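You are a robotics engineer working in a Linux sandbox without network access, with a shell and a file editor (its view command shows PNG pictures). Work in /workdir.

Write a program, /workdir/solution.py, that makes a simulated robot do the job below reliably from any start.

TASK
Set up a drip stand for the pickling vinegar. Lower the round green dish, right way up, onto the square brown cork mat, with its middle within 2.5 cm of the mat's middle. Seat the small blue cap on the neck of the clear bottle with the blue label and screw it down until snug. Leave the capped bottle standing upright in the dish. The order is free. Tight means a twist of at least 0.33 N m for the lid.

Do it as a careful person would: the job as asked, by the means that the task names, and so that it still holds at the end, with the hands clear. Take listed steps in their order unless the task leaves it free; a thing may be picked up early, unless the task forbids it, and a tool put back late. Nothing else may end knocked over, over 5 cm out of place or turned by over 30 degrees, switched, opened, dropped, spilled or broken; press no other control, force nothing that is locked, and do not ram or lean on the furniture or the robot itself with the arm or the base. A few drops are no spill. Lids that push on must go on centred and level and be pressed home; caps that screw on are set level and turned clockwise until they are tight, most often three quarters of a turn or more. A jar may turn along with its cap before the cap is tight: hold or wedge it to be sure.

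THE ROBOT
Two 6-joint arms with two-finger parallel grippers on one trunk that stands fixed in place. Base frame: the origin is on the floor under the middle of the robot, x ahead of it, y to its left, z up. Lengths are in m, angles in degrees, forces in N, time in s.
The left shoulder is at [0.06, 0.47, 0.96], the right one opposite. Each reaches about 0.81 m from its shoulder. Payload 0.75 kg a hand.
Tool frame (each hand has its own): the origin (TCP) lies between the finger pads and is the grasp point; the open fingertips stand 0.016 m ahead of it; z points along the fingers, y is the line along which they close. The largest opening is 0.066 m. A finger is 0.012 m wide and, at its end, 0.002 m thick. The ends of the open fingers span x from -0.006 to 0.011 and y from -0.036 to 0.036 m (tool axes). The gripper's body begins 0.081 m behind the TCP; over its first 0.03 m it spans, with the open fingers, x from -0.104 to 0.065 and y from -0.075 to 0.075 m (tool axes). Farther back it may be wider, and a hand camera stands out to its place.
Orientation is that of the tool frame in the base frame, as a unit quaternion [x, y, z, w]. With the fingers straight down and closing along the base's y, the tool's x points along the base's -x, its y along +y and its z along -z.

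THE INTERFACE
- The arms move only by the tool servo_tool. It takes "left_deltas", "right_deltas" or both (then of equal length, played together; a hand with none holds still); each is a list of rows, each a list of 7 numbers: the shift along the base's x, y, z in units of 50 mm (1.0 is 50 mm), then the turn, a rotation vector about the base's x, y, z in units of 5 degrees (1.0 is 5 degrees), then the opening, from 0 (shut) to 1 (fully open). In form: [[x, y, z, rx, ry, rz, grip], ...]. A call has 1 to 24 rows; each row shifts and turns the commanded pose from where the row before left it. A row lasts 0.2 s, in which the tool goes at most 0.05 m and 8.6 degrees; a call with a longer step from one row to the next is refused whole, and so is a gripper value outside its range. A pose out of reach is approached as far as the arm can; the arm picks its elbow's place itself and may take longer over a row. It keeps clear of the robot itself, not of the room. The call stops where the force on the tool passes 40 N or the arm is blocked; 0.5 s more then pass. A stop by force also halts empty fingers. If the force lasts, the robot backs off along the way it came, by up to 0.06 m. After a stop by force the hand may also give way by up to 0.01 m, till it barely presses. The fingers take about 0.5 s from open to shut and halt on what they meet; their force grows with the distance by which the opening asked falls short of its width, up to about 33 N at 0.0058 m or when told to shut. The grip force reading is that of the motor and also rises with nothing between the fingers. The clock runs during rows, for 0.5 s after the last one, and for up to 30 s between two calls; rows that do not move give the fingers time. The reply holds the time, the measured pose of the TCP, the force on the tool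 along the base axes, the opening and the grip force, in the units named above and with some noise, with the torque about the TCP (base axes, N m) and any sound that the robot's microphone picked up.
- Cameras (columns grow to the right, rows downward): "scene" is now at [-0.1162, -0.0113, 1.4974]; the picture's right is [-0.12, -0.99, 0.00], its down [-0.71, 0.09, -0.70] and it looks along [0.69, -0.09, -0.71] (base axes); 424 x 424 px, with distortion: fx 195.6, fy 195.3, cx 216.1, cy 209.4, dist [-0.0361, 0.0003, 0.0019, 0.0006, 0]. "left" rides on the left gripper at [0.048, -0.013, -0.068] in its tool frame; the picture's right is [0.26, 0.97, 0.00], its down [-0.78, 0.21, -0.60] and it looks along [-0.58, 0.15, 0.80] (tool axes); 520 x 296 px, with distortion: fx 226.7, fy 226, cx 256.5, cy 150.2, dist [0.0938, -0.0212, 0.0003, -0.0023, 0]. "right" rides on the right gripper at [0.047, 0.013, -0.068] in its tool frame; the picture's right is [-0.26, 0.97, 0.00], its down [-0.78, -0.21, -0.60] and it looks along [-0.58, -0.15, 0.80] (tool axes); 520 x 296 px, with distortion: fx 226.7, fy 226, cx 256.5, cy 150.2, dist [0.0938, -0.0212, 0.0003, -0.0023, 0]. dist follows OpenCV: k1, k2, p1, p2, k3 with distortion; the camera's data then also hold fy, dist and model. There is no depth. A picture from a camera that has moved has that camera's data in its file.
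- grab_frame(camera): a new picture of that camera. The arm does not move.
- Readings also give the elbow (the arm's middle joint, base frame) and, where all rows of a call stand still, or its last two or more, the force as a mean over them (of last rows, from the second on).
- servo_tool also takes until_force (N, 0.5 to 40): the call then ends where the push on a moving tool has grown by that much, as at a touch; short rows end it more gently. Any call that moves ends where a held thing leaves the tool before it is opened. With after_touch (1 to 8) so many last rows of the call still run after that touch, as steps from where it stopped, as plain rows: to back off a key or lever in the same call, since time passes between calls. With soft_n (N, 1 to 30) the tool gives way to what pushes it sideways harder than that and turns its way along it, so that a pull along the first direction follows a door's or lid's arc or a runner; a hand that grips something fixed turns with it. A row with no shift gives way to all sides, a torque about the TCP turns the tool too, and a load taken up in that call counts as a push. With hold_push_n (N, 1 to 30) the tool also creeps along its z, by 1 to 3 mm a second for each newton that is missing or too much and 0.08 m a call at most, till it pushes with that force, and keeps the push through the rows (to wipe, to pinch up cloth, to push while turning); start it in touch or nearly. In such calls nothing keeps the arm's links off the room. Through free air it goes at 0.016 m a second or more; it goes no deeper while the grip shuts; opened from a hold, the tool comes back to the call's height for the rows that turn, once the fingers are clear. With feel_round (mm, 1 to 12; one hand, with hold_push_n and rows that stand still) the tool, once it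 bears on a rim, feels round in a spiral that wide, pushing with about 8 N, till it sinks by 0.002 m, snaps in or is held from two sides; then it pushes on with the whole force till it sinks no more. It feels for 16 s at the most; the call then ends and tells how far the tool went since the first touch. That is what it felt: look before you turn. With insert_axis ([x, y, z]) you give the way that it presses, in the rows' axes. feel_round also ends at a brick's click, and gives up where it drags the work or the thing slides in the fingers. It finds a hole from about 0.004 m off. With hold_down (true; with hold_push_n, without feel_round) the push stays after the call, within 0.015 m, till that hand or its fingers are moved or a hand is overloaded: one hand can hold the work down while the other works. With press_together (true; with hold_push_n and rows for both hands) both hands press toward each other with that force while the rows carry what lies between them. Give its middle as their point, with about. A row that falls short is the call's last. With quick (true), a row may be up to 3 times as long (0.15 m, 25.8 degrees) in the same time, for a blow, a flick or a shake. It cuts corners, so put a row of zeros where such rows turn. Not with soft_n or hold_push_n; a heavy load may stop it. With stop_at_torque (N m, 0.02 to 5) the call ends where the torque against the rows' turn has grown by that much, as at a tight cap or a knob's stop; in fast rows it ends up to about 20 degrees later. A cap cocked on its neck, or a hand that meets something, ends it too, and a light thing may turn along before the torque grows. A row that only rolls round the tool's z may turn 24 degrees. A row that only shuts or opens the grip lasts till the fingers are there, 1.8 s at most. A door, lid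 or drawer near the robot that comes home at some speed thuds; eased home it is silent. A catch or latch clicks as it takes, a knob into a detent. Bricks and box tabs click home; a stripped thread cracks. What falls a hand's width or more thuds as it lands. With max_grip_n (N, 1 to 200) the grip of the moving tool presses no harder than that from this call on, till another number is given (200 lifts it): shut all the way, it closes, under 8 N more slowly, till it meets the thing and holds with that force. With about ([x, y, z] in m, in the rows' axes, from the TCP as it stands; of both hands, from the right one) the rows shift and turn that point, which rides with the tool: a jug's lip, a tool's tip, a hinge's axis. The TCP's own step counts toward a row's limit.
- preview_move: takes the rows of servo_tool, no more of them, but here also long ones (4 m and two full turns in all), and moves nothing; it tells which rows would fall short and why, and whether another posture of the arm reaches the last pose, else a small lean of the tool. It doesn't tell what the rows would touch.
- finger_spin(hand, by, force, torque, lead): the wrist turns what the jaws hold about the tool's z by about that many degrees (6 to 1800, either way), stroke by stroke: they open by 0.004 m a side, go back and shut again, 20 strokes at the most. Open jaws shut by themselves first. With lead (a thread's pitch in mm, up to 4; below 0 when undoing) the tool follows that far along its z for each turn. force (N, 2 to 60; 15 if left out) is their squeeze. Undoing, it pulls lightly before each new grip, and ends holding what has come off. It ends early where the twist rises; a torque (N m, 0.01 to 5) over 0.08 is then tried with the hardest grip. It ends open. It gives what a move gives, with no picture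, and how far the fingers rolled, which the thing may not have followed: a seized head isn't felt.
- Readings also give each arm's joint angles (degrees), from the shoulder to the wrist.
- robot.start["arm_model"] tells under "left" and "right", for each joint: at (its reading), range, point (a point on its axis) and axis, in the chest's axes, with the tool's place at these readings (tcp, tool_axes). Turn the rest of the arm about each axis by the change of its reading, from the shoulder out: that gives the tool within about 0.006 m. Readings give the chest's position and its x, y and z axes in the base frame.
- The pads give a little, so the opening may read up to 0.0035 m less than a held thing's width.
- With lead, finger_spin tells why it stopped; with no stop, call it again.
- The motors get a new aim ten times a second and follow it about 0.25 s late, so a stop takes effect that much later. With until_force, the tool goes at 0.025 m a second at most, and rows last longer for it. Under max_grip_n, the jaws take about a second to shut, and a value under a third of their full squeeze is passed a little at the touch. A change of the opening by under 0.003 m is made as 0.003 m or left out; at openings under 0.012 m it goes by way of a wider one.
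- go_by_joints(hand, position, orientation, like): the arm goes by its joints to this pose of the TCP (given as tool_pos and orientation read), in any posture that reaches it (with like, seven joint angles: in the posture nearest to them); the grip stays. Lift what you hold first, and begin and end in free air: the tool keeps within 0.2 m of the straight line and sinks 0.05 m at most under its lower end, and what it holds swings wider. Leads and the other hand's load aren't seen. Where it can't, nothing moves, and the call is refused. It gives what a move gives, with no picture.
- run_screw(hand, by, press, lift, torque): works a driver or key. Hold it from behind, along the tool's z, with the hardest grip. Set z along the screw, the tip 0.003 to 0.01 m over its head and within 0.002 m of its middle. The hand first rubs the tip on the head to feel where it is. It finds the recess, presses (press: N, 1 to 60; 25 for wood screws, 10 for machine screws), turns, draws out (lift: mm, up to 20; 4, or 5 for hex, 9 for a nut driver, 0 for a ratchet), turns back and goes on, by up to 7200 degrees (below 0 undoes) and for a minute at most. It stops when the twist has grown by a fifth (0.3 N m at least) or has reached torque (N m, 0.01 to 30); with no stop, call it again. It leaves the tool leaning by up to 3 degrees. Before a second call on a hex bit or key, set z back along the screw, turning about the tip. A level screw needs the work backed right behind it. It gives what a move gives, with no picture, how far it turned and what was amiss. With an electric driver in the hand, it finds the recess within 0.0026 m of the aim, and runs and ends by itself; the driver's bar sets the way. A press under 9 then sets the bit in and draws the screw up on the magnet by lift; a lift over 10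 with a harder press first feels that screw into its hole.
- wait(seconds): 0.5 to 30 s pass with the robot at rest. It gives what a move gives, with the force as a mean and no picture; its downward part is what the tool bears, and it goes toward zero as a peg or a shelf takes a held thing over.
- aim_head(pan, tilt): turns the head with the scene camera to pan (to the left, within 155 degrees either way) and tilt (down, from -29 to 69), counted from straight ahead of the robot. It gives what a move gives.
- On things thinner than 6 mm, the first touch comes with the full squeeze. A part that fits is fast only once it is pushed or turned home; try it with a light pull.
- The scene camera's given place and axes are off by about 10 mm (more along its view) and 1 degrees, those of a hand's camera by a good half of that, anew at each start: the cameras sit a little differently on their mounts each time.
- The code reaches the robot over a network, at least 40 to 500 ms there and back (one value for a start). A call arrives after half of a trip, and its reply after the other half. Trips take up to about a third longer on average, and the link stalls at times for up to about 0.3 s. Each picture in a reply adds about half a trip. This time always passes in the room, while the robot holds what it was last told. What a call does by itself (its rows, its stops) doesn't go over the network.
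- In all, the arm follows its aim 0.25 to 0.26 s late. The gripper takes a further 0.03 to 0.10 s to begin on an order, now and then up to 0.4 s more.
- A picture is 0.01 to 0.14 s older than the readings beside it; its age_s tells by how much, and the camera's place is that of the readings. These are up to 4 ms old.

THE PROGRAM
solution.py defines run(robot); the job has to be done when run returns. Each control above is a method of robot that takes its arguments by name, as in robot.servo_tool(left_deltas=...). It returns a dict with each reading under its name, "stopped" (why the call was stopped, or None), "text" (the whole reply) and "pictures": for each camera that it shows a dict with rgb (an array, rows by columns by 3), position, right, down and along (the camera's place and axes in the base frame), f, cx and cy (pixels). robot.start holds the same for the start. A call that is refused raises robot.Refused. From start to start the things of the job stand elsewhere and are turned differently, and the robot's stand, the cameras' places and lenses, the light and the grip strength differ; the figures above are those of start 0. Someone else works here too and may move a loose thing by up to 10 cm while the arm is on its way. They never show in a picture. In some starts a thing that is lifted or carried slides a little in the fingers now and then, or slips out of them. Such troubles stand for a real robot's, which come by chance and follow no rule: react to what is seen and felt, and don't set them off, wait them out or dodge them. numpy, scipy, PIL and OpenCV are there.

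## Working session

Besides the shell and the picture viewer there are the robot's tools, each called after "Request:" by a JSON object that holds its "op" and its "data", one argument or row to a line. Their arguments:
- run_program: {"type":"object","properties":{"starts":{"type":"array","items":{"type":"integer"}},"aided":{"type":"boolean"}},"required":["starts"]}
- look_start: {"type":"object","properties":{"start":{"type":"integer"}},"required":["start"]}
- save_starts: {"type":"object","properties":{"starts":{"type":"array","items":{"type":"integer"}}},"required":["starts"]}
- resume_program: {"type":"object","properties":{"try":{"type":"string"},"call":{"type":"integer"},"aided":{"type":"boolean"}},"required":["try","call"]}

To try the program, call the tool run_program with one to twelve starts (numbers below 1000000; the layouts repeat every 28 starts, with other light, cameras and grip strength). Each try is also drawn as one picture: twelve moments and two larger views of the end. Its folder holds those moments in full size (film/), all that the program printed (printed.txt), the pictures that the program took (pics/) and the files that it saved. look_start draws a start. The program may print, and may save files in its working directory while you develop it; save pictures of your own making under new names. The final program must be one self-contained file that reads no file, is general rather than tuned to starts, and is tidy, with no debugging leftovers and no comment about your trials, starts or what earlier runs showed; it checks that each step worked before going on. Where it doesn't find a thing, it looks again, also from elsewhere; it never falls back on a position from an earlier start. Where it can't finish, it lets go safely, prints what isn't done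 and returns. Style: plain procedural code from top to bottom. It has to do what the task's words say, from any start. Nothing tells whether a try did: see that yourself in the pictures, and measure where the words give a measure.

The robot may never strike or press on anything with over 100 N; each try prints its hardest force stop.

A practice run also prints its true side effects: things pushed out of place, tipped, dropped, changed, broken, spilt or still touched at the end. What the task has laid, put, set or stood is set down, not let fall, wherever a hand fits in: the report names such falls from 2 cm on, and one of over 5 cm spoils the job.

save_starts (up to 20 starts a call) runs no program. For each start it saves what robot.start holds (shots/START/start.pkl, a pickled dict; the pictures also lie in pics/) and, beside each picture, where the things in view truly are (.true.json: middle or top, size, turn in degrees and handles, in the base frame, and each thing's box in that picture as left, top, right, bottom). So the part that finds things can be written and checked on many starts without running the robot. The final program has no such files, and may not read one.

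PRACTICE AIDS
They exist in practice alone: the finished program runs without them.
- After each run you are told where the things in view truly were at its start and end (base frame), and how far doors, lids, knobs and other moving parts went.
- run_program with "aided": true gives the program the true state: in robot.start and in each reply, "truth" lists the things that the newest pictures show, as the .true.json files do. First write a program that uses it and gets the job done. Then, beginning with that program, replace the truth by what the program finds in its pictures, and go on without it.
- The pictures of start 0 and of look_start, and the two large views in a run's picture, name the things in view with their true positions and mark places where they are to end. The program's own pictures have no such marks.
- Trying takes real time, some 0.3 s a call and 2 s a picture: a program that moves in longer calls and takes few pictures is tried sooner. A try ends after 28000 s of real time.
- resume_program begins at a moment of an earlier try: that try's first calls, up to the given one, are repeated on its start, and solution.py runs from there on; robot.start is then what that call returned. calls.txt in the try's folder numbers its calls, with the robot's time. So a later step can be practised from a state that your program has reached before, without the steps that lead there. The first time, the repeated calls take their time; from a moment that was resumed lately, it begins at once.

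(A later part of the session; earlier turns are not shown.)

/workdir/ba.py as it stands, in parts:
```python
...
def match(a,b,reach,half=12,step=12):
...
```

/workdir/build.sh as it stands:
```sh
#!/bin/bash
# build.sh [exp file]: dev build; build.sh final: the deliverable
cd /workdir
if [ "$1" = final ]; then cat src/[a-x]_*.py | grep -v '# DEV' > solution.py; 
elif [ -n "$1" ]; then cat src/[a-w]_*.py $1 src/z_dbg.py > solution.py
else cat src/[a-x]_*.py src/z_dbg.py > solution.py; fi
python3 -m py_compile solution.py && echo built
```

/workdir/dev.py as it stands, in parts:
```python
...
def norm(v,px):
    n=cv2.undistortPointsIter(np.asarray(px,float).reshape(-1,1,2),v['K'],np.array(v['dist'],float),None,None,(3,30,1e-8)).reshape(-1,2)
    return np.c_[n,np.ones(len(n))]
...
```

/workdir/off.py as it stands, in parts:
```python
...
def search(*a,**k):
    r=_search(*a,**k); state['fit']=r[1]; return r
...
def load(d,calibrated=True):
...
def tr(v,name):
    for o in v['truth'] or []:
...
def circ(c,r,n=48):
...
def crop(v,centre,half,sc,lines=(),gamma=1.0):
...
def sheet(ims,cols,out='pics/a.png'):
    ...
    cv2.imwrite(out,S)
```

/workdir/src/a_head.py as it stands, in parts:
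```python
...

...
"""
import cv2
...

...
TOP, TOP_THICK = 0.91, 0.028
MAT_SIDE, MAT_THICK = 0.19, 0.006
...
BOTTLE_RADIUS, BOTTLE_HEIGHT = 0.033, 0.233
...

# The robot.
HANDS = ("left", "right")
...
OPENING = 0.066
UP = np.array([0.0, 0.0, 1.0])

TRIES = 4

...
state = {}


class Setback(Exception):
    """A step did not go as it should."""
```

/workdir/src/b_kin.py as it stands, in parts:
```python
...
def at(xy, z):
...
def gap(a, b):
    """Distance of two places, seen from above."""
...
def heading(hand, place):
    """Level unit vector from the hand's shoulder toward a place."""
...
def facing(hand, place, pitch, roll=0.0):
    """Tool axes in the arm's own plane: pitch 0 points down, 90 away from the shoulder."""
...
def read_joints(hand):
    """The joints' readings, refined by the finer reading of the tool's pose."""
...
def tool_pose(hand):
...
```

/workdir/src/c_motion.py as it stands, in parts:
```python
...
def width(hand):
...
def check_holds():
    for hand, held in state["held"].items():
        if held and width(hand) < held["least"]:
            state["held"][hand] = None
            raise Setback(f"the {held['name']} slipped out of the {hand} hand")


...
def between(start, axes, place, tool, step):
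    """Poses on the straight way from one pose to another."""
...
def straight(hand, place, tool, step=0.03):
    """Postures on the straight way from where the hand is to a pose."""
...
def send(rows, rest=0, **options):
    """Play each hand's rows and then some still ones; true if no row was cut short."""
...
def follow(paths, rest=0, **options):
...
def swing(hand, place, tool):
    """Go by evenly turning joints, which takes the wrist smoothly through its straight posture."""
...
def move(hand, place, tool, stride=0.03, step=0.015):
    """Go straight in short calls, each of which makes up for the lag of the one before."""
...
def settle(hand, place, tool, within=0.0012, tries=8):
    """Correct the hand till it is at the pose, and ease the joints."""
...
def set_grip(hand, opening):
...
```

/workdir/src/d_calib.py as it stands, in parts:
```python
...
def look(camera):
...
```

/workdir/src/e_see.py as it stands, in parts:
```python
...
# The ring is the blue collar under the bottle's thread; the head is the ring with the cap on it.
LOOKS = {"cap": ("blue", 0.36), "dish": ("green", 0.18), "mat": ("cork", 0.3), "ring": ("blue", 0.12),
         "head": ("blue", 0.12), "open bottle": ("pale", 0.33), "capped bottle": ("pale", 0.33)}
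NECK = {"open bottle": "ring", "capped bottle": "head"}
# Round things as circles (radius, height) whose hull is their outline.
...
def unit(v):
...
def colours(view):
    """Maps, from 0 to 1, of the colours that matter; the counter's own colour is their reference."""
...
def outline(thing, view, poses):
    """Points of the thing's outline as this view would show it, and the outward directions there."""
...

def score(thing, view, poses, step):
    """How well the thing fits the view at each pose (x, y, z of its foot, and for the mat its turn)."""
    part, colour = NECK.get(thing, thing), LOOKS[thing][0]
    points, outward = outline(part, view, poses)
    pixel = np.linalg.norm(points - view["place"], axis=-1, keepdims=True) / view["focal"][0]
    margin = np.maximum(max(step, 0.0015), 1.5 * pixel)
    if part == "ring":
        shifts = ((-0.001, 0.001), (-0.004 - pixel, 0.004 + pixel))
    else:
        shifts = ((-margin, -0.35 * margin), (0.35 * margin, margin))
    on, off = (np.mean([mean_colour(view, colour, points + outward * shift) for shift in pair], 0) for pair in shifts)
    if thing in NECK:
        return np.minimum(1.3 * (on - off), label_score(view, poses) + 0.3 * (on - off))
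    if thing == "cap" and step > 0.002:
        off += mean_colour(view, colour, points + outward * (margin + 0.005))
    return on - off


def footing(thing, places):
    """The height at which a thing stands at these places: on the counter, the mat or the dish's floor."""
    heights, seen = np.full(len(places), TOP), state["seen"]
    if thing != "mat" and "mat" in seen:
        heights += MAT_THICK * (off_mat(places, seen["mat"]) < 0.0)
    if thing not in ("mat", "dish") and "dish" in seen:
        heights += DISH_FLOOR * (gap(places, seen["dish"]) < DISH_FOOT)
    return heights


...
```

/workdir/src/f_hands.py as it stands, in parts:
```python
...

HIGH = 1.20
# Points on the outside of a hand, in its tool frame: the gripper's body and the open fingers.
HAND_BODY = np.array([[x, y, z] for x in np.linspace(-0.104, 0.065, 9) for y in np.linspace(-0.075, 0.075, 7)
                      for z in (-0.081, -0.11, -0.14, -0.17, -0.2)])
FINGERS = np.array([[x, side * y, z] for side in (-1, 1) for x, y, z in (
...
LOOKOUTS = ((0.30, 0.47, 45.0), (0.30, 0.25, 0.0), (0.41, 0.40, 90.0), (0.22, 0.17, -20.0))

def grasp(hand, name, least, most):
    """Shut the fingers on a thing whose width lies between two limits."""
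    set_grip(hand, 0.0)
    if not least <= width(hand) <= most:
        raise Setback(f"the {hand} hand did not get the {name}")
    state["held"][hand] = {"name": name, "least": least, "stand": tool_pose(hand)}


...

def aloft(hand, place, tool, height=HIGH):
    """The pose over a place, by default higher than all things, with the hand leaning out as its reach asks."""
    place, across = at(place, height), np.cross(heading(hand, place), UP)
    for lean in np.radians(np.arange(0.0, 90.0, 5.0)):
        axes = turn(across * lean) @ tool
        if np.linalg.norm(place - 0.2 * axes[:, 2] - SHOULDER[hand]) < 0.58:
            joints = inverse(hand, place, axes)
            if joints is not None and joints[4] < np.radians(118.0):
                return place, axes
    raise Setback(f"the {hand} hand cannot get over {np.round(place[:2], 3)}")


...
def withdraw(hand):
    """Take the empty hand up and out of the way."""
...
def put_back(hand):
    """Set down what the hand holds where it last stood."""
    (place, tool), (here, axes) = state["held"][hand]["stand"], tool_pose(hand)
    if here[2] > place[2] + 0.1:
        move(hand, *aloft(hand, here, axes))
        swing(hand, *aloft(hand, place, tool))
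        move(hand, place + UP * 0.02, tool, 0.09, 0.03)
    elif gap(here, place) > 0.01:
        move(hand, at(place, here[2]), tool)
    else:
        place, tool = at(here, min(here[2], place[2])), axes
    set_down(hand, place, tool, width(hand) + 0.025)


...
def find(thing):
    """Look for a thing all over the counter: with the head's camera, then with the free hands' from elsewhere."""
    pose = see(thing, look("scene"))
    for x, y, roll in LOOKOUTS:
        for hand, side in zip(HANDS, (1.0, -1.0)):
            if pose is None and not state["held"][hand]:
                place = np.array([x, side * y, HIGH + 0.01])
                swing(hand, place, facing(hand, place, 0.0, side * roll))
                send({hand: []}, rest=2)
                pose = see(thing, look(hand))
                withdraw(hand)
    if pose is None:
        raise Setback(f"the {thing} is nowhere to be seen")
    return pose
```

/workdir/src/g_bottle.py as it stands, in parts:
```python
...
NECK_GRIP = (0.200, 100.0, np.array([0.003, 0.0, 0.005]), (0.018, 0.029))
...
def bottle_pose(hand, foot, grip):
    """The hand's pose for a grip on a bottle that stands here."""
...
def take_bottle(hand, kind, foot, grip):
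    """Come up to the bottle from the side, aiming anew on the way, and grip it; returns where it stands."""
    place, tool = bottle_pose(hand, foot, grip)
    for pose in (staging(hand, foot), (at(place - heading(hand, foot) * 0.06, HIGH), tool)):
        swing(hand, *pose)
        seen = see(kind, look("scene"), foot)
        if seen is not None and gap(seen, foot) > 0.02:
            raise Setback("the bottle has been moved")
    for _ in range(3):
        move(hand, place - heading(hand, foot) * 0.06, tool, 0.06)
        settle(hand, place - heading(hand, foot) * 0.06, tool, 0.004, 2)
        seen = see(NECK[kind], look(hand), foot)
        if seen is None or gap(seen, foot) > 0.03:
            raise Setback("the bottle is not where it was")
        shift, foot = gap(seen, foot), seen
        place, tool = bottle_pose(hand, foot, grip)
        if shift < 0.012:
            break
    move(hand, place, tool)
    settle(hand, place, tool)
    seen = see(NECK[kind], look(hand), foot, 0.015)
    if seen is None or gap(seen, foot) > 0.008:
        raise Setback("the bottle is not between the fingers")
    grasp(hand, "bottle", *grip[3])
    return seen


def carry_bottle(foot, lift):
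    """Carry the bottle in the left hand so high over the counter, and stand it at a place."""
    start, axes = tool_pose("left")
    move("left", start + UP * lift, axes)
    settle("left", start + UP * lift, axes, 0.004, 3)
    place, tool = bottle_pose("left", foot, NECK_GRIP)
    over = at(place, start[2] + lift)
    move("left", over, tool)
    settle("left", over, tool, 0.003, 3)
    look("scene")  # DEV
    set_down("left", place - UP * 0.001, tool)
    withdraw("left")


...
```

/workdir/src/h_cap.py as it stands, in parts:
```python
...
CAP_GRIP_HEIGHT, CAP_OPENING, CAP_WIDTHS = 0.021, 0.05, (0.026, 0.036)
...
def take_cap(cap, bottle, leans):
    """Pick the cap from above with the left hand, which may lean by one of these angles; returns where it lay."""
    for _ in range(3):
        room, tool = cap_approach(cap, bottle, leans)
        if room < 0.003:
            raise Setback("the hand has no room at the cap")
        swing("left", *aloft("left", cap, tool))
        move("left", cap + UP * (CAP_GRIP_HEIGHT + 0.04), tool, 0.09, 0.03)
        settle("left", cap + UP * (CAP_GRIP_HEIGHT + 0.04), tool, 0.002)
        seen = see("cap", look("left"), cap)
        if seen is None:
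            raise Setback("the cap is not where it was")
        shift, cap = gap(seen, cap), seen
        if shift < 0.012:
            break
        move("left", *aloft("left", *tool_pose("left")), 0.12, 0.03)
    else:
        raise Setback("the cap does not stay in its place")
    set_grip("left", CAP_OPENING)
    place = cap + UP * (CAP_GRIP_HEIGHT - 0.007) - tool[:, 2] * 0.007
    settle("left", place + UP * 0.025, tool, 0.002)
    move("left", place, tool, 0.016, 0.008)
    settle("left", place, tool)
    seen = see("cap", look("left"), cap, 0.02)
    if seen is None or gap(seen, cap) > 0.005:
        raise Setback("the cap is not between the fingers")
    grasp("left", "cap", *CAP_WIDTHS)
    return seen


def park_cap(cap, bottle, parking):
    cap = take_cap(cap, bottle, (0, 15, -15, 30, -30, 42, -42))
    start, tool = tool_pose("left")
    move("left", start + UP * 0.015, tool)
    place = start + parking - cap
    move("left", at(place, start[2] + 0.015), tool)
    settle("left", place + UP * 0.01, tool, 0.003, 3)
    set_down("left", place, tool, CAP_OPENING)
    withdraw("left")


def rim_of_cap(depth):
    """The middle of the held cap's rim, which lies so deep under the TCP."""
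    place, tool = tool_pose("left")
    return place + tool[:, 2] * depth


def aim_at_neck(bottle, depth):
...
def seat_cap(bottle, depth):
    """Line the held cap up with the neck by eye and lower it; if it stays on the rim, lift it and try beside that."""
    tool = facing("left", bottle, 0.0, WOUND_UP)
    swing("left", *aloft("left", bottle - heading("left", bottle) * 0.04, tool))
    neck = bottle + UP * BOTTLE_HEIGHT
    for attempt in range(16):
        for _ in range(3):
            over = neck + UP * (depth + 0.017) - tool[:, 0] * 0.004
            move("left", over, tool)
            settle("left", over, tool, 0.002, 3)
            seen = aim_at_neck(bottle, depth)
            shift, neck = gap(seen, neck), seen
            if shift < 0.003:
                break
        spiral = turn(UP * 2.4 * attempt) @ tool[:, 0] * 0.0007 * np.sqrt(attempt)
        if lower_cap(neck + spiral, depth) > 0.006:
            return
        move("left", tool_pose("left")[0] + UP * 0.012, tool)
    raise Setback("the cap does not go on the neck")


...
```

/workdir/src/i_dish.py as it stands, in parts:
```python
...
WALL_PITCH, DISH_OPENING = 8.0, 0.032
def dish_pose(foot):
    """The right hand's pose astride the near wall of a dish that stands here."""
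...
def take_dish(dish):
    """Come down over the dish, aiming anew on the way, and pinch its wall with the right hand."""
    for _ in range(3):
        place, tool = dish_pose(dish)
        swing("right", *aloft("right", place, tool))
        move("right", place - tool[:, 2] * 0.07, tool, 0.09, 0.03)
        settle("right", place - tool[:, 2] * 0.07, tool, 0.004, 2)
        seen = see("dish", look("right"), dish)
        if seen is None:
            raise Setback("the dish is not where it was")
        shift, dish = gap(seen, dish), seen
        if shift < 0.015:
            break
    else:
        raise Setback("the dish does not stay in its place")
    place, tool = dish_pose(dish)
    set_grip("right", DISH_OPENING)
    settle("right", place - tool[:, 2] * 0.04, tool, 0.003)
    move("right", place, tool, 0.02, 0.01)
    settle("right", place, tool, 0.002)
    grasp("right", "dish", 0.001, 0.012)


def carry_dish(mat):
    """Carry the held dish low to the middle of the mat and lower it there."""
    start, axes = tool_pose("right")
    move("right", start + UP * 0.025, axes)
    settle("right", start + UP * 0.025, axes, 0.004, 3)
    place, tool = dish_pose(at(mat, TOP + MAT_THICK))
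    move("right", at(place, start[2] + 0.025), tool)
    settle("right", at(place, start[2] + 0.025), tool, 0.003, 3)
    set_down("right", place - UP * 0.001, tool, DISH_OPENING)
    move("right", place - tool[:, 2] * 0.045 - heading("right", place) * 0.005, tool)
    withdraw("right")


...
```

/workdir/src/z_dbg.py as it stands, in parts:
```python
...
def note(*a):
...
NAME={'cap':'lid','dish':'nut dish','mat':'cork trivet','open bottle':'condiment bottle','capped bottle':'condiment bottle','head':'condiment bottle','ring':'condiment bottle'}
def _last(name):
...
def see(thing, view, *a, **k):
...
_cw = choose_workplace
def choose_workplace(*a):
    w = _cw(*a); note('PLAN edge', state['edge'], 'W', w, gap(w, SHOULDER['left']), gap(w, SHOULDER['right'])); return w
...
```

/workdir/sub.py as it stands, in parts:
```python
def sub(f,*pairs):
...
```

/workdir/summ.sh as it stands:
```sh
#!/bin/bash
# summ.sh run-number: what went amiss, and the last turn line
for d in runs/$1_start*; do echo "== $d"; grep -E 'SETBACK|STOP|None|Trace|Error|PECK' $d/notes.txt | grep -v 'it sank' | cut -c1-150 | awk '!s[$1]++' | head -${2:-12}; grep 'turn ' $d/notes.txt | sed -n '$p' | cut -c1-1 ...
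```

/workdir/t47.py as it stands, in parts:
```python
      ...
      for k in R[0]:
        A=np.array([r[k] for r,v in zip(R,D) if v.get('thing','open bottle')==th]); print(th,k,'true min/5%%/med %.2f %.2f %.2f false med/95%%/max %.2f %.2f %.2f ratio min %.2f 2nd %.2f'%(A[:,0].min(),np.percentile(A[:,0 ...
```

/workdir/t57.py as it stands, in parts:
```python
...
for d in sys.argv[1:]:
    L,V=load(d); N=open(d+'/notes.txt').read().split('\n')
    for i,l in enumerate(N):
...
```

View /workdir/pics/a.png

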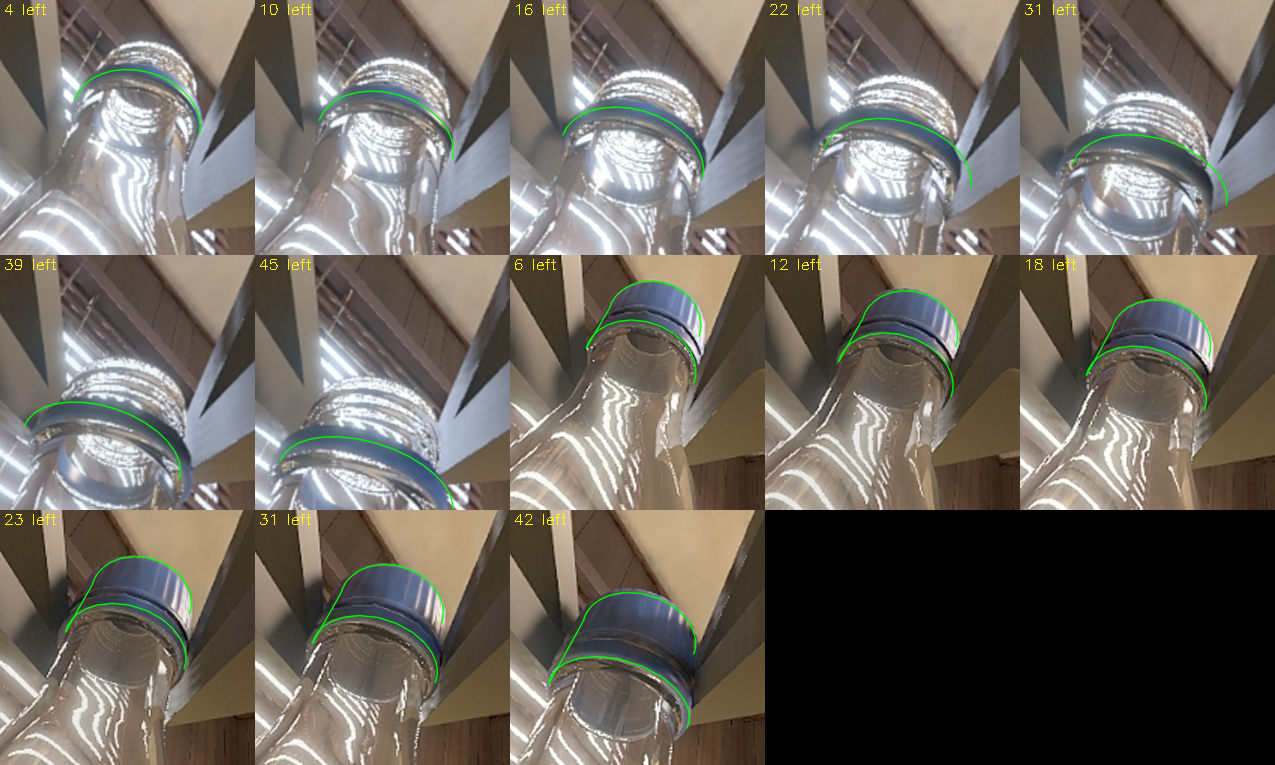

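```bash
cd /workdir && cat > t54.py <<'EOF'
from off import *
ims=[]
for d in sys.argv[1:]:
    L,V=load(d); N=open(d+'/notes.txt').read().split('\n')
    m=[l for l in N if ' miss ' in l][-1]; k=int(m[1:m.index(']')]); depth=float(m.split('depth')[1].split()[0])/1000
    v=[v for v in V if v['call']==k][0]
    state['reply']=v['reply']; P,R=tool_pose('left'); g=P+R[:,2]*depth
    sight=unit(g-v['place']); side=unit(np.cross(sight,UP))
    cp,f=search('cap',v,g,np.c_[[side,np.cross(sight,side),sight],np.zeros(3)]*.01,.002); rp,f2=search('ring',v,at(g,TOP),[[.015,0,0,0],[0,.015,0,0]],.003)
    print(d,k,'cap in tool',np.round((cp[:3]-P)@R*1000,1),depth,'%.2f %.2f'%(f,f2))
    ims.append(crop(v,g-UP*.004,62,3.4,[(outline('cap',v,cp[None])[0][0],(0,0,255)),(outline('ring',v,rp[None])[0][0],(0,255,0))],0.7))
sheet(ims,3)
EOF
python3 t54.py runs/024_start{7,10,11,13,14}
```

```text
runs/024_start7 73 cap in tool [ 1.8  0.7 18.4] 0.020300000000000002 0.65 0.67
runs/024_start10 159 cap in tool [ 1.   0.  17.6] 0.0206 0.65 0.69
runs/024_start11 143 cap in tool [ 0.9  0.6 16.8] 0.019399999999999997 0.65 0.67
runs/024_start13 108 cap in tool [ 0.3  0.6 19.1] 0.02 0.71 0.62
runs/024_start14 155 cap in tool [-0.   0.9 20.3] 0.020399999999999998 0.65 0.52
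```

View /workdir/pics/a.png

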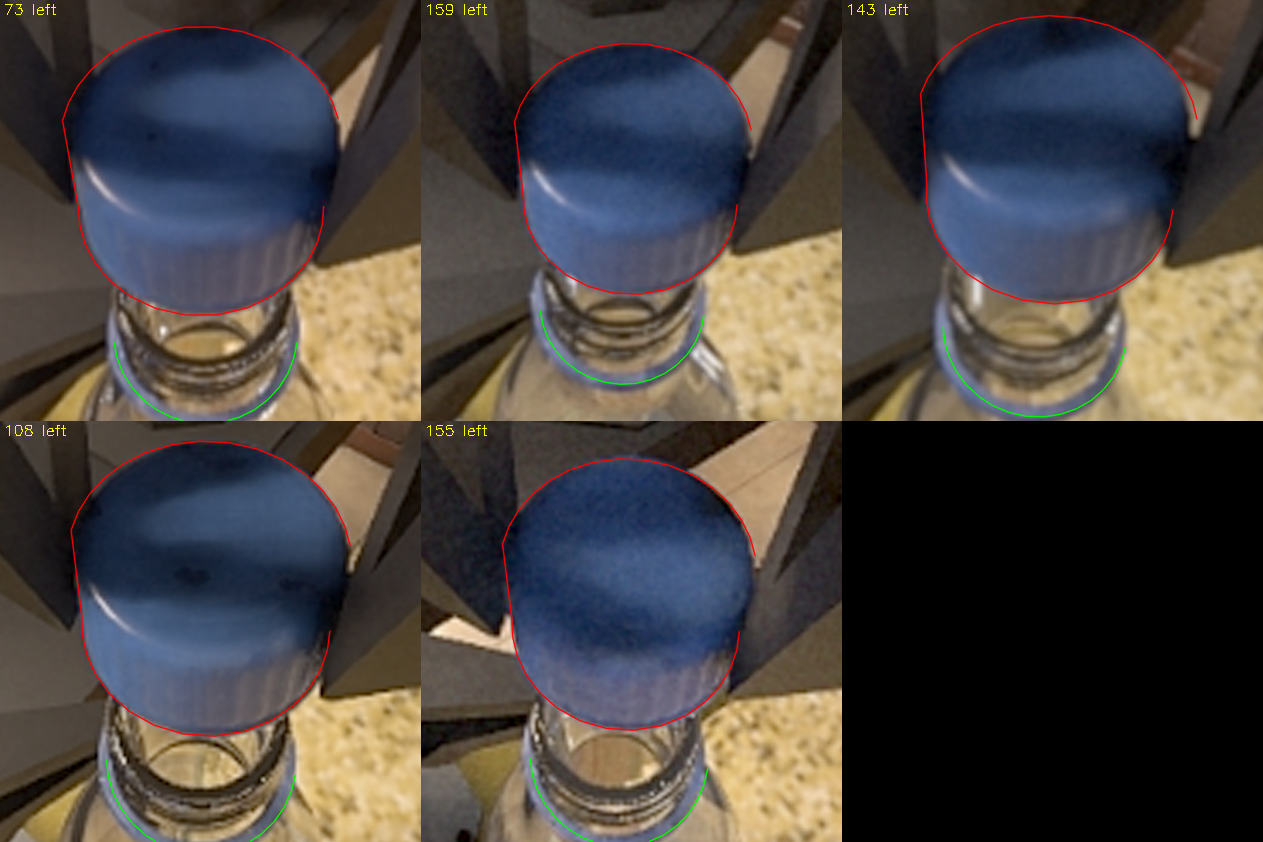

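```bash
cd /workdir && cat > t59.py <<'EOF'
from off import *
import off
for d in sys.argv[1:]:
    L,V=load(d); N=open(d+'/notes.txt').read().split('\n')
    m=[l for l in N if ' miss ' in l][-1]; k=int(m[1:m.index(']')]); depth=float(m.split('depth')[1].split()[0])/1000
    v=[v for v in V if v['call']==k][0]
    state['reply']=v['reply']; P,R=tool_pose('left'); g=P+R[:,2]*depth
    w=heading('left',g); A=np.array([w,np.cross(UP,w)]); out=[]
    for r in (.016,.0165,.017,.0175,.018):
        off.RING_RADIUS=r
        rp,f2=search('ring',v,at(g,TOP),[[.015,0,0,0],[0,.015,0,0]],.003)
        if r==.016: r0=rp
        out.append('%s %.2f'%(np.round(A@(rp-r0)[:3]*1000,1),f2))
    print(d[-8:],*out,sep=' | ')
EOF
python3 t59.py runs/024_start{7,10,11,13,14}
```

```text
4_start7 | [0. 0.] 0.67 | [-0.7  0.2] 0.66 | [-1.2  0.1] 0.63 | [-1.7  0.5] 0.58 | [-2.2  0.5] 0.53
_start10 | [0. 0.] 0.69 | [-0.9 -0.1] 0.68 | [-1.2  0.1] 0.66 | [-1.9  0.2] 0.61 | [-2.5  0.6] 0.57
_start11 | [0. 0.] 0.67 | [-0.5 -0.1] 0.66 | [-1.4 -0.2] 0.63 | [-1.9 -0.3] 0.57 | [-2.6 -0.1] 0.53
_start13 | [0. 0.] 0.62 | [-0.7  0.1] 0.61 | [-1.   0.4] 0.56 | [-1.9  0.2] 0.52 | [-2.4  0.2] 0.48
_start14 | [0. 0.] 0.52 | [-0.7 -0.1] 0.49 | [-1.3 -0.5] 0.48 | [-1.9 -0.2] 0.44 | [-2.4 -0.1] 0.41
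```

```bash
cd /workdir && cat > t60.py <<'EOF'
from off import *
ims=[];bl=[]
for d in sys.argv[1:]:
    L,V=load(d); N=open(d+'/notes.txt').read().split('\n')
    m=[l for l in N if ' miss ' in l][-1]; k=int(m[1:m.index(']')]); depth=float(m.split('depth')[1].split()[0])/1000
    v=[v for v in V if v['call']==k][0]
    state['reply']=v['reply']; P,R=tool_pose('left'); g=P+R[:,2]*depth
    rp,f2=search('ring',v,at(g,TOP),[[.015,0,0,0],[0,.015,0,0]],.003)
    ln=[(outline('ring',v,rp[None])[0][0],(0,255,0)),(circ(rp[:3]+UP*BOTTLE_HEIGHT,.013),(0,0,255))]
    c=rp[:3]+UP*.222
    ims.append(crop(v,c,42,5,ln,0.7))
    b=dict(v); b['rgb']=np.repeat((colours(v)['blue']*255).astype(np.uint8)[...,None],3,2)
    bl.append(crop(b,c,42,5,ln))
sheet(ims+bl,3)
EOF
python3 t60.py runs/024_start{10,11,14}
```

```text
(no output)
```

View /workdir/pics/a.png

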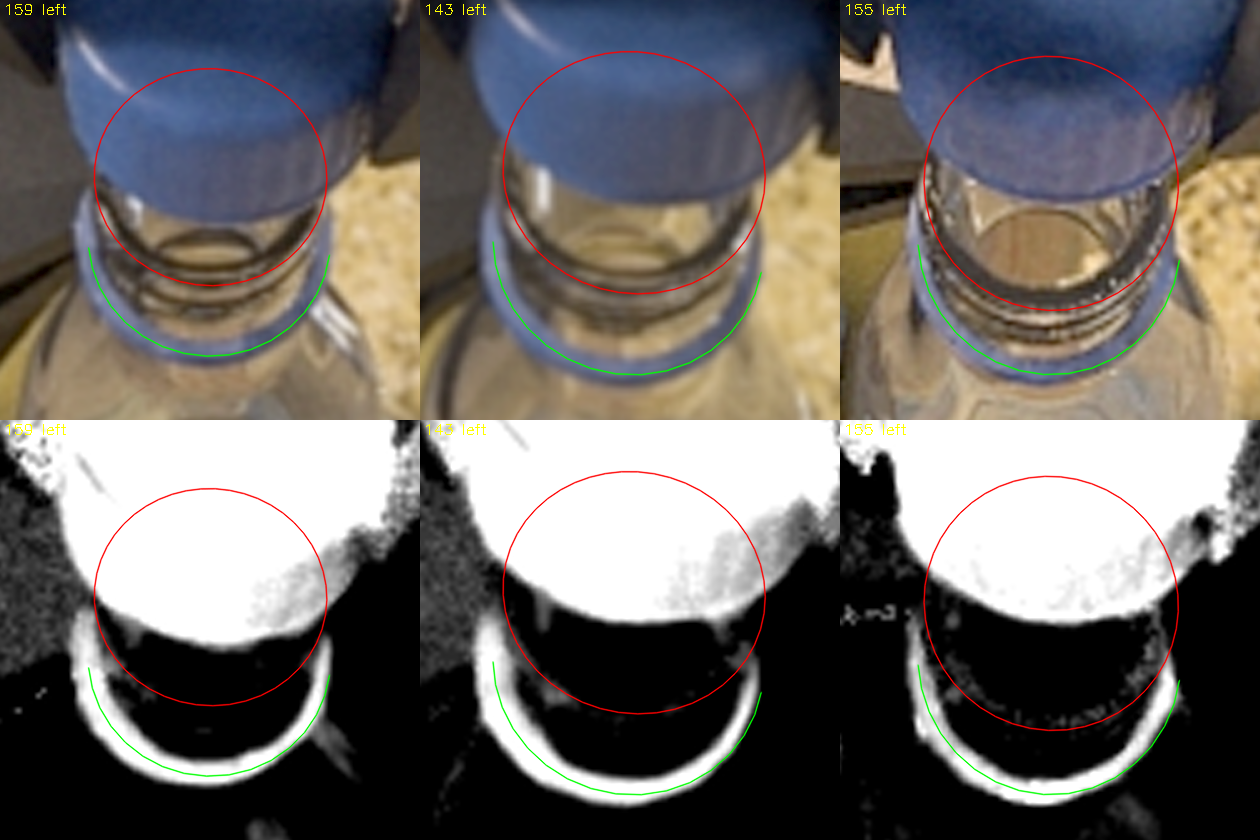

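```bash
cd /workdir && cat > t59.py <<'EOF'
from off import *
import off
src=open('src/e_see.py').read(); a=src.index('def score('); b=src.index('def footing')
for d in sys.argv[1:]:
    L,V=load(d); N=open(d+'/notes.txt').read().split('\n')
    m=[l for l in N if ' miss ' in l][-1]; k=int(m[1:m.index(']')]); depth=float(m.split('depth')[1].split()[0])/1000
    v=[v for v in V if v['call']==k][0]
    state['reply']=v['reply']; P,R=tool_pose('left'); g=P+R[:,2]*depth
    w=heading('left',g); A=np.array([w,np.cross(UP,w)]); out=[]; r0=None
    for var in ('(-0.001, 0.001)','(-max(step/3,.0006), max(step/3,.0006))','(-max(step/3,.0003), max(step/3,.0003))','(-0.001,0, 0.001)','(-0.001,0,0, 0.001)'):
        exec(src[a:b].replace('(-0.001, 0.001)',var),off.__dict__)
        rp,f2=search('ring',v,at(g,TOP),[[.015,0,0,0],[0,.015,0,0]],.003)
        if r0 is None: r0=rp
        out.append('%s %.2f'%(np.round(A@(rp-r0)[:3]*1000,1),f2))
    print(d[-8:],*out,sep=' | ')
EOF
python3 t59.py runs/024_start{7,10,11,13,14}
```

```text
4_start7 | [0. 0.] 0.67 | [ 0.  -0.5] 0.87 | [ 0.  -0.5] 0.93 | [0. 0.] 0.76 | [-0.2 -0.3] 0.80
_start10 | [0. 0.] 0.69 | [-0.4 -0.5] 0.88 | [-0.4 -0.5] 0.94 | [-0.2 -0.3] 0.77 | [-0.4 -0.5] 0.82
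_start11 | [0. 0.] 0.67 | [-0.3 -1. ] 0.84 | [-0.1 -1.2] 0.93 | [-0.4 -0.5] 0.73 | [-0.3 -1. ] 0.77
_start13 | [0. 0.] 0.62 | [-0.4 -0.5] 0.84 | [-0.4 -0.5] 0.93 | [-0.2 -0.3] 0.70 | [-0.4 -0.5] 0.76
_start14 | [0. 0.] 0.52 | [-0.4 -1.1] 0.73 | [-0.6 -0.9] 0.83 | [-0.3 -0.7] 0.61 | [-0.3 -0.7] 0.67
```

```bash
cd /workdir && python3 - <<'EOF'
from sub import sub
sub('src/e_see.py','''        shifts = ((-0.001, 0.001), (-0.004 - pixel, 0.004 + pixel))''','''        shifts = (np.array([-1.0, 1.0]) * max(step / 3, 0.0004), (-0.004 - pixel, 0.004 + pixel))''')
sub('src/a_head.py','TRIES = 4','TRIES = 6')
sub('src/c_motion.py','''the {held['name']} slipped''','''the {NAMES[held['thing']]} slipped''')
s=open('src/f_hands.py').read()
a=s.index('def grasp('); b=s.index('def aloft(')
s=s[:a]+'''def grasp(hand, thing, foot, least, most):
    """Shut the fingers on a thing that stands here and whose width lies between two limits."""
    set_grip(hand, 0.0)
    if not least <= width(hand) <= most:
        raise Setback(f"the {hand} hand did not get the {NAMES[thing]}")
    place, tool = tool_pose(hand)
    state["held"][hand] = {"thing": thing, "least": least, "stand": (place, tool),
                           "foot": (foot - place) @ tool, "slide": 0.0}


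def release(hand, opening=OPENING):
    state["held"][hand] = None
    set_grip(hand, opening)


def seen_in_hand(hand):
    """Where the hand's camera shows the held thing's foot, at or below the place where it should be."""
    held, view, (place, tool) = state["held"][hand], look(hand), tool_pose(hand)
    spans = np.c_[[UP * 0.024, tool[:, 1] * 0.005], np.zeros(2)]
    pose, fit = search(held["thing"], view, place + tool @ held["foot"] - UP * 0.012, spans, 0.002)
    if fit < LOOKS[held["thing"]][1]:
        raise Setback(f"the {NAMES[held['thing']]} is not to be seen in the {hand} hand")
    return (pose[:3] - place) @ tool


def watch_slide(hand):
    """Note how far the held thing has slid down in the fingers; if too far, it has to be taken anew."""
    held = state["held"][hand]
    held["slide"] = tool_pose(hand)[1][2] @ (held["foot"] - seen_in_hand(hand))
    if held["slide"] > MOST_SLIDE[NAMES[held["thing"]]]:
        raise Setback(f"the {NAMES[held['thing']]} has slid in the {hand} hand")


def set_down(hand, place, tool, opening):
    """Lower the held thing gently till it stands, and open the fingers."""
    state["held"][hand]["stand"] = (place, tool)
    floor, heights = place[2] + state["held"][hand]["slide"], [tool_pose(hand)[0][2]]
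    while heights[-1] > floor + 0.0015 and (len(heights) < 4 or heights[-3] - heights[-1] > 0.001):
        follow({hand: straight(hand, at(place, max(floor, heights[-1] - 0.01)), tool, 0.005)})
        heights.append(tool_pose(hand)[0][2])
        if state["reply"]["stopped"]:
            break
    if heights[-1] > floor + 0.035:
        raise Setback(f"the {hand} hand is held up on its way down")
    follow({hand: [read_joints(hand)]})
    release(hand, opening)


def carry(hand, place, tool, lift, opening=OPENING):
    """Carry the held thing low to a pose of the hand, making up for any slide in the fingers, and set it down."""
    held = state["held"][hand]
    held["foot"], (start, axes) = seen_in_hand(hand), tool_pose(hand)
    top = start + UP * lift
    for spot, turned in between(start, axes, top, axes, 0.04) + between(top, axes, at(place, top[2]), tool, 0.035):
        for _ in range(4):
            move(hand, spot + UP * held["slide"], turned, 0.045)
            watch_slide(hand)
            if np.linalg.norm(spot + UP * held["slide"] - tool_pose(hand)[0]) < 0.008:
                break
    settle(hand, at(place, top[2] + held["slide"]), tool, 0.003, 3)
    set_down(hand, place, tool, opening)


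'''+s[b:]
open('src/f_hands.py','w').write(s)
sub('src/f_hands.py','''    (place, tool), (here, axes) = state["held"][hand]["stand"], tool_pose(hand)
''','''    held, (here, axes) = state["held"][hand], tool_pose(hand)
    place, tool = held["stand"]
''','''        move(hand, place + UP * 0.02, tool, 0.09, 0.03)
    elif gap(here, place) > 0.01:
        move(hand, at(place, here[2]), tool)
    else:
        place, tool = at(here, min(here[2], place[2])), axes
''','''        move(hand, place + UP * (0.02 + held["slide"]), tool, 0.09, 0.03)
    elif gap(here, place) > 0.01:
        move(hand, here + UP * held["slide"], axes)
        move(hand, at(place, here[2] + held["slide"]), tool)
    else:
        place, tool = at(here, place[2]), axes
''','''HIGH = 1.20
''','''HIGH = 1.20
# How far a thing may slide down in the fingers and still be carried on.
MOST_SLIDE = {"bottle": 0.018, "dish": 0.008, "cap": 0.003}
''','''    pose = see(thing, look("scene"))
    for x, y, roll in LOOKOUTS:
        for hand, side in zip(HANDS, (1.0, -1.0)):
            if pose is None and not state["held"][hand]:
                place = np.array([x, side * y, HIGH + 0.01])
                swing(hand, place, facing(hand, place, 0.0, side * roll))
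                send({hand: []}, rest=2)
                pose = see(thing, look(hand))
                withdraw(hand)
    if pose is None:
        raise Setback(f"the {thing} is nowhere to be seen")
    return pose
''','''    pose, sightings = see(thing, look("scene")), []
    if pose is not None:
        return pose
    for x, y, roll in LOOKOUTS:
        for hand, side in zip(HANDS, (1.0, -1.0)):
            if not state["held"][hand]:
                place = np.array([x, side * y, HIGH + 0.01])
                swing(hand, place, facing(hand, place, 0.0, side * roll))
                send({hand: []}, rest=2)
                pose = see(thing, look(hand))
                withdraw(hand)
                if pose is not None:
                    if any(gap(pose, other) < 0.015 for other in sightings):
                        return pose
                    sightings.append(pose)
    raise Setback(f"the {thing} is nowhere to be seen")
''','''then with the free hands' from elsewhere."""''','''else with the hands' till two views agree."""''')
sub('src/e_see.py','''NECK = {''','''NAMES = {"cap": "cap", "dish": "dish", "ring": "bottle", "head": "bottle"}
NECK = {''')
s=open('src/g_bottle.py').read()
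a=s.index('def carry_bottle('); b=s.index('def choose_workplace(')
s=s[:a]+'''def carry_bottle(foot, lift):
    """Carry the bottle in the left hand so high over the counter, and stand it at a place."""
    carry("left", *bottle_pose("left", foot, NECK_GRIP), lift)
    withdraw("left")


'''+s[b:]
open('src/g_bottle.py','w').write(s)
sub('src/g_bottle.py','grasp(hand, "bottle", *grip[3])','grasp(hand, NECK[kind], seen, *grip[3])')
sub('src/h_cap.py','''    grasp("left", "cap", *CAP_WIDTHS)
    return seen''','''    grasp("left", "cap", seen, *CAP_WIDTHS)
    return seen''','''    move("left", start + UP * 0.015, tool)
    place = start + parking - cap
    move("left", at(place, start[2] + 0.015), tool)
    settle("left", place + UP * 0.01, tool, 0.003, 3)
    set_down("left", place, tool, CAP_OPENING)
''','''    carry("left", start + parking - cap, tool, 0.016, CAP_OPENING)
''','''    grasp("left", "cap", *CAP_WIDTHS)


def put''','''    grasp("left", "cap", place - UP * CAP_GRIP_HEIGHT, *CAP_WIDTHS)


def put''','''    place, tool = tool_pose("left")
    move("left", place + UP * 0.04, tool)
    move("left", *aloft("left", place, tool), 0.12, 0.03)
''','''    state["held"]["left"]["foot"], (place, tool) = seen_in_hand("left"), tool_pose("left")
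    move("left", place + UP * 0.04, tool)
    watch_slide("left")
    move("left", *aloft("left", place, tool), 0.12, 0.03)
''','''    neck = bottle + UP * BOTTLE_HEIGHT
    for attempt''','''    watch_slide("left")
    neck = bottle + UP * BOTTLE_HEIGHT
    for attempt''')
s=open('src/i_dish.py').read()
a=s.index('    start, axes = tool_pose("right")'); b=s.index('    move("right", place - tool[:, 2] * 0.045')
s=s[:a]+'''    place, tool = dish_pose(at(mat, TOP + MAT_THICK))
    carry("right", place, tool, 0.025, DISH_OPENING)
'''+s[b:]
open('src/i_dish.py','w').write(s)
sub('src/i_dish.py','grasp("right", "dish", 0.001','grasp("right", "dish", dish, 0.001')
open('src/z_dbg.py','a').write('''
_ws = watch_slide
def watch_slide(hand):
    h = state['held'][hand]
    try: _ws(hand)
    finally:
        o = _last(NAME[h['thing']])
        note('   slide', h['thing'], '%.1f fit %.2f' % (h['slide'] * 1000, state['fit']), 'rise %.0f' % ((tool_pose(hand)[0][2] - h['stand'][0][2]) * 1000), *(('true', round((o['centre'][2]) * 1000), o['tilt']) if o else ()))
''')
EOF
./build.sh; cat > t61.py <<'EOF'
from off import *
import re
rng=np.random.default_rng(0); T={}; F={}
for d in sys.argv[1:]:
    L,V=load(d); N=open(d+'/notes.txt').read().split('\n'); byc={v['call']:v for v in V}
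    for l in N:
        m=re.match(r'\[(\d+)\] see (ring|head) (\w+) ',l)
        if not m or 'err' not in l or 'tilt 9' in l: continue
        v=byc[int(m[1])]; b=tr(v,'condiment bottle'); c=at(b['centre'],TOP); state['seen']={}
        p,f=search(m[2],v,c,[[.012,0,0,0],[0,.012,0,0]],.003); T.setdefault((m[2],m[3]),[]).append(f)
        for k in range(2):
            a=rng.uniform(0,6.28); q=c+.075*np.array([np.cos(a),np.sin(a),0])
            p,f=search(m[2],v,q,[[.025,0,0,0],[0,.025,0,0]],.003); F.setdefault((m[2],m[3]),[]).append(f)
for k in T: print(k,len(T[k]),'true',np.round(np.sort(T[k])[:8],2),'false',np.round(np.sort(F[k])[::-1][:8],2))
EOF
python3 t61.py runs/018_start{0,4} runs/019_start{8,9,21} runs/020_start17 runs/024_start*
```

```text
built
('ring', 'left') 42 true [0.32 0.32 0.33 0.34 0.37 0.39 0.39 0.43] false [0.3  0.28 0.24 0.24 0.23 0.23 0.23 0.23]
('ring', 'right') 22 true [0.67 0.69 0.72 0.72 0.74 0.76 0.76 0.76] false [0.4  0.33 0.29 0.28 0.27 0.26 0.25 0.25]
('head', 'left') 22 true [0.19 0.21 0.22 0.23 0.24 0.26 0.29 0.3 ] false [0.18 0.13 0.12 0.12 0.11 0.11 0.1  0.08]
```

```bash
cd /workdir && sed -i 's/"ring": ("blue", 0.12)/"ring": ("blue", 0.2)/' src/e_see.py && sed -i "s/|PECK'/|PECK'/" summ.sh && ./build.sh
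```

```text
built
```

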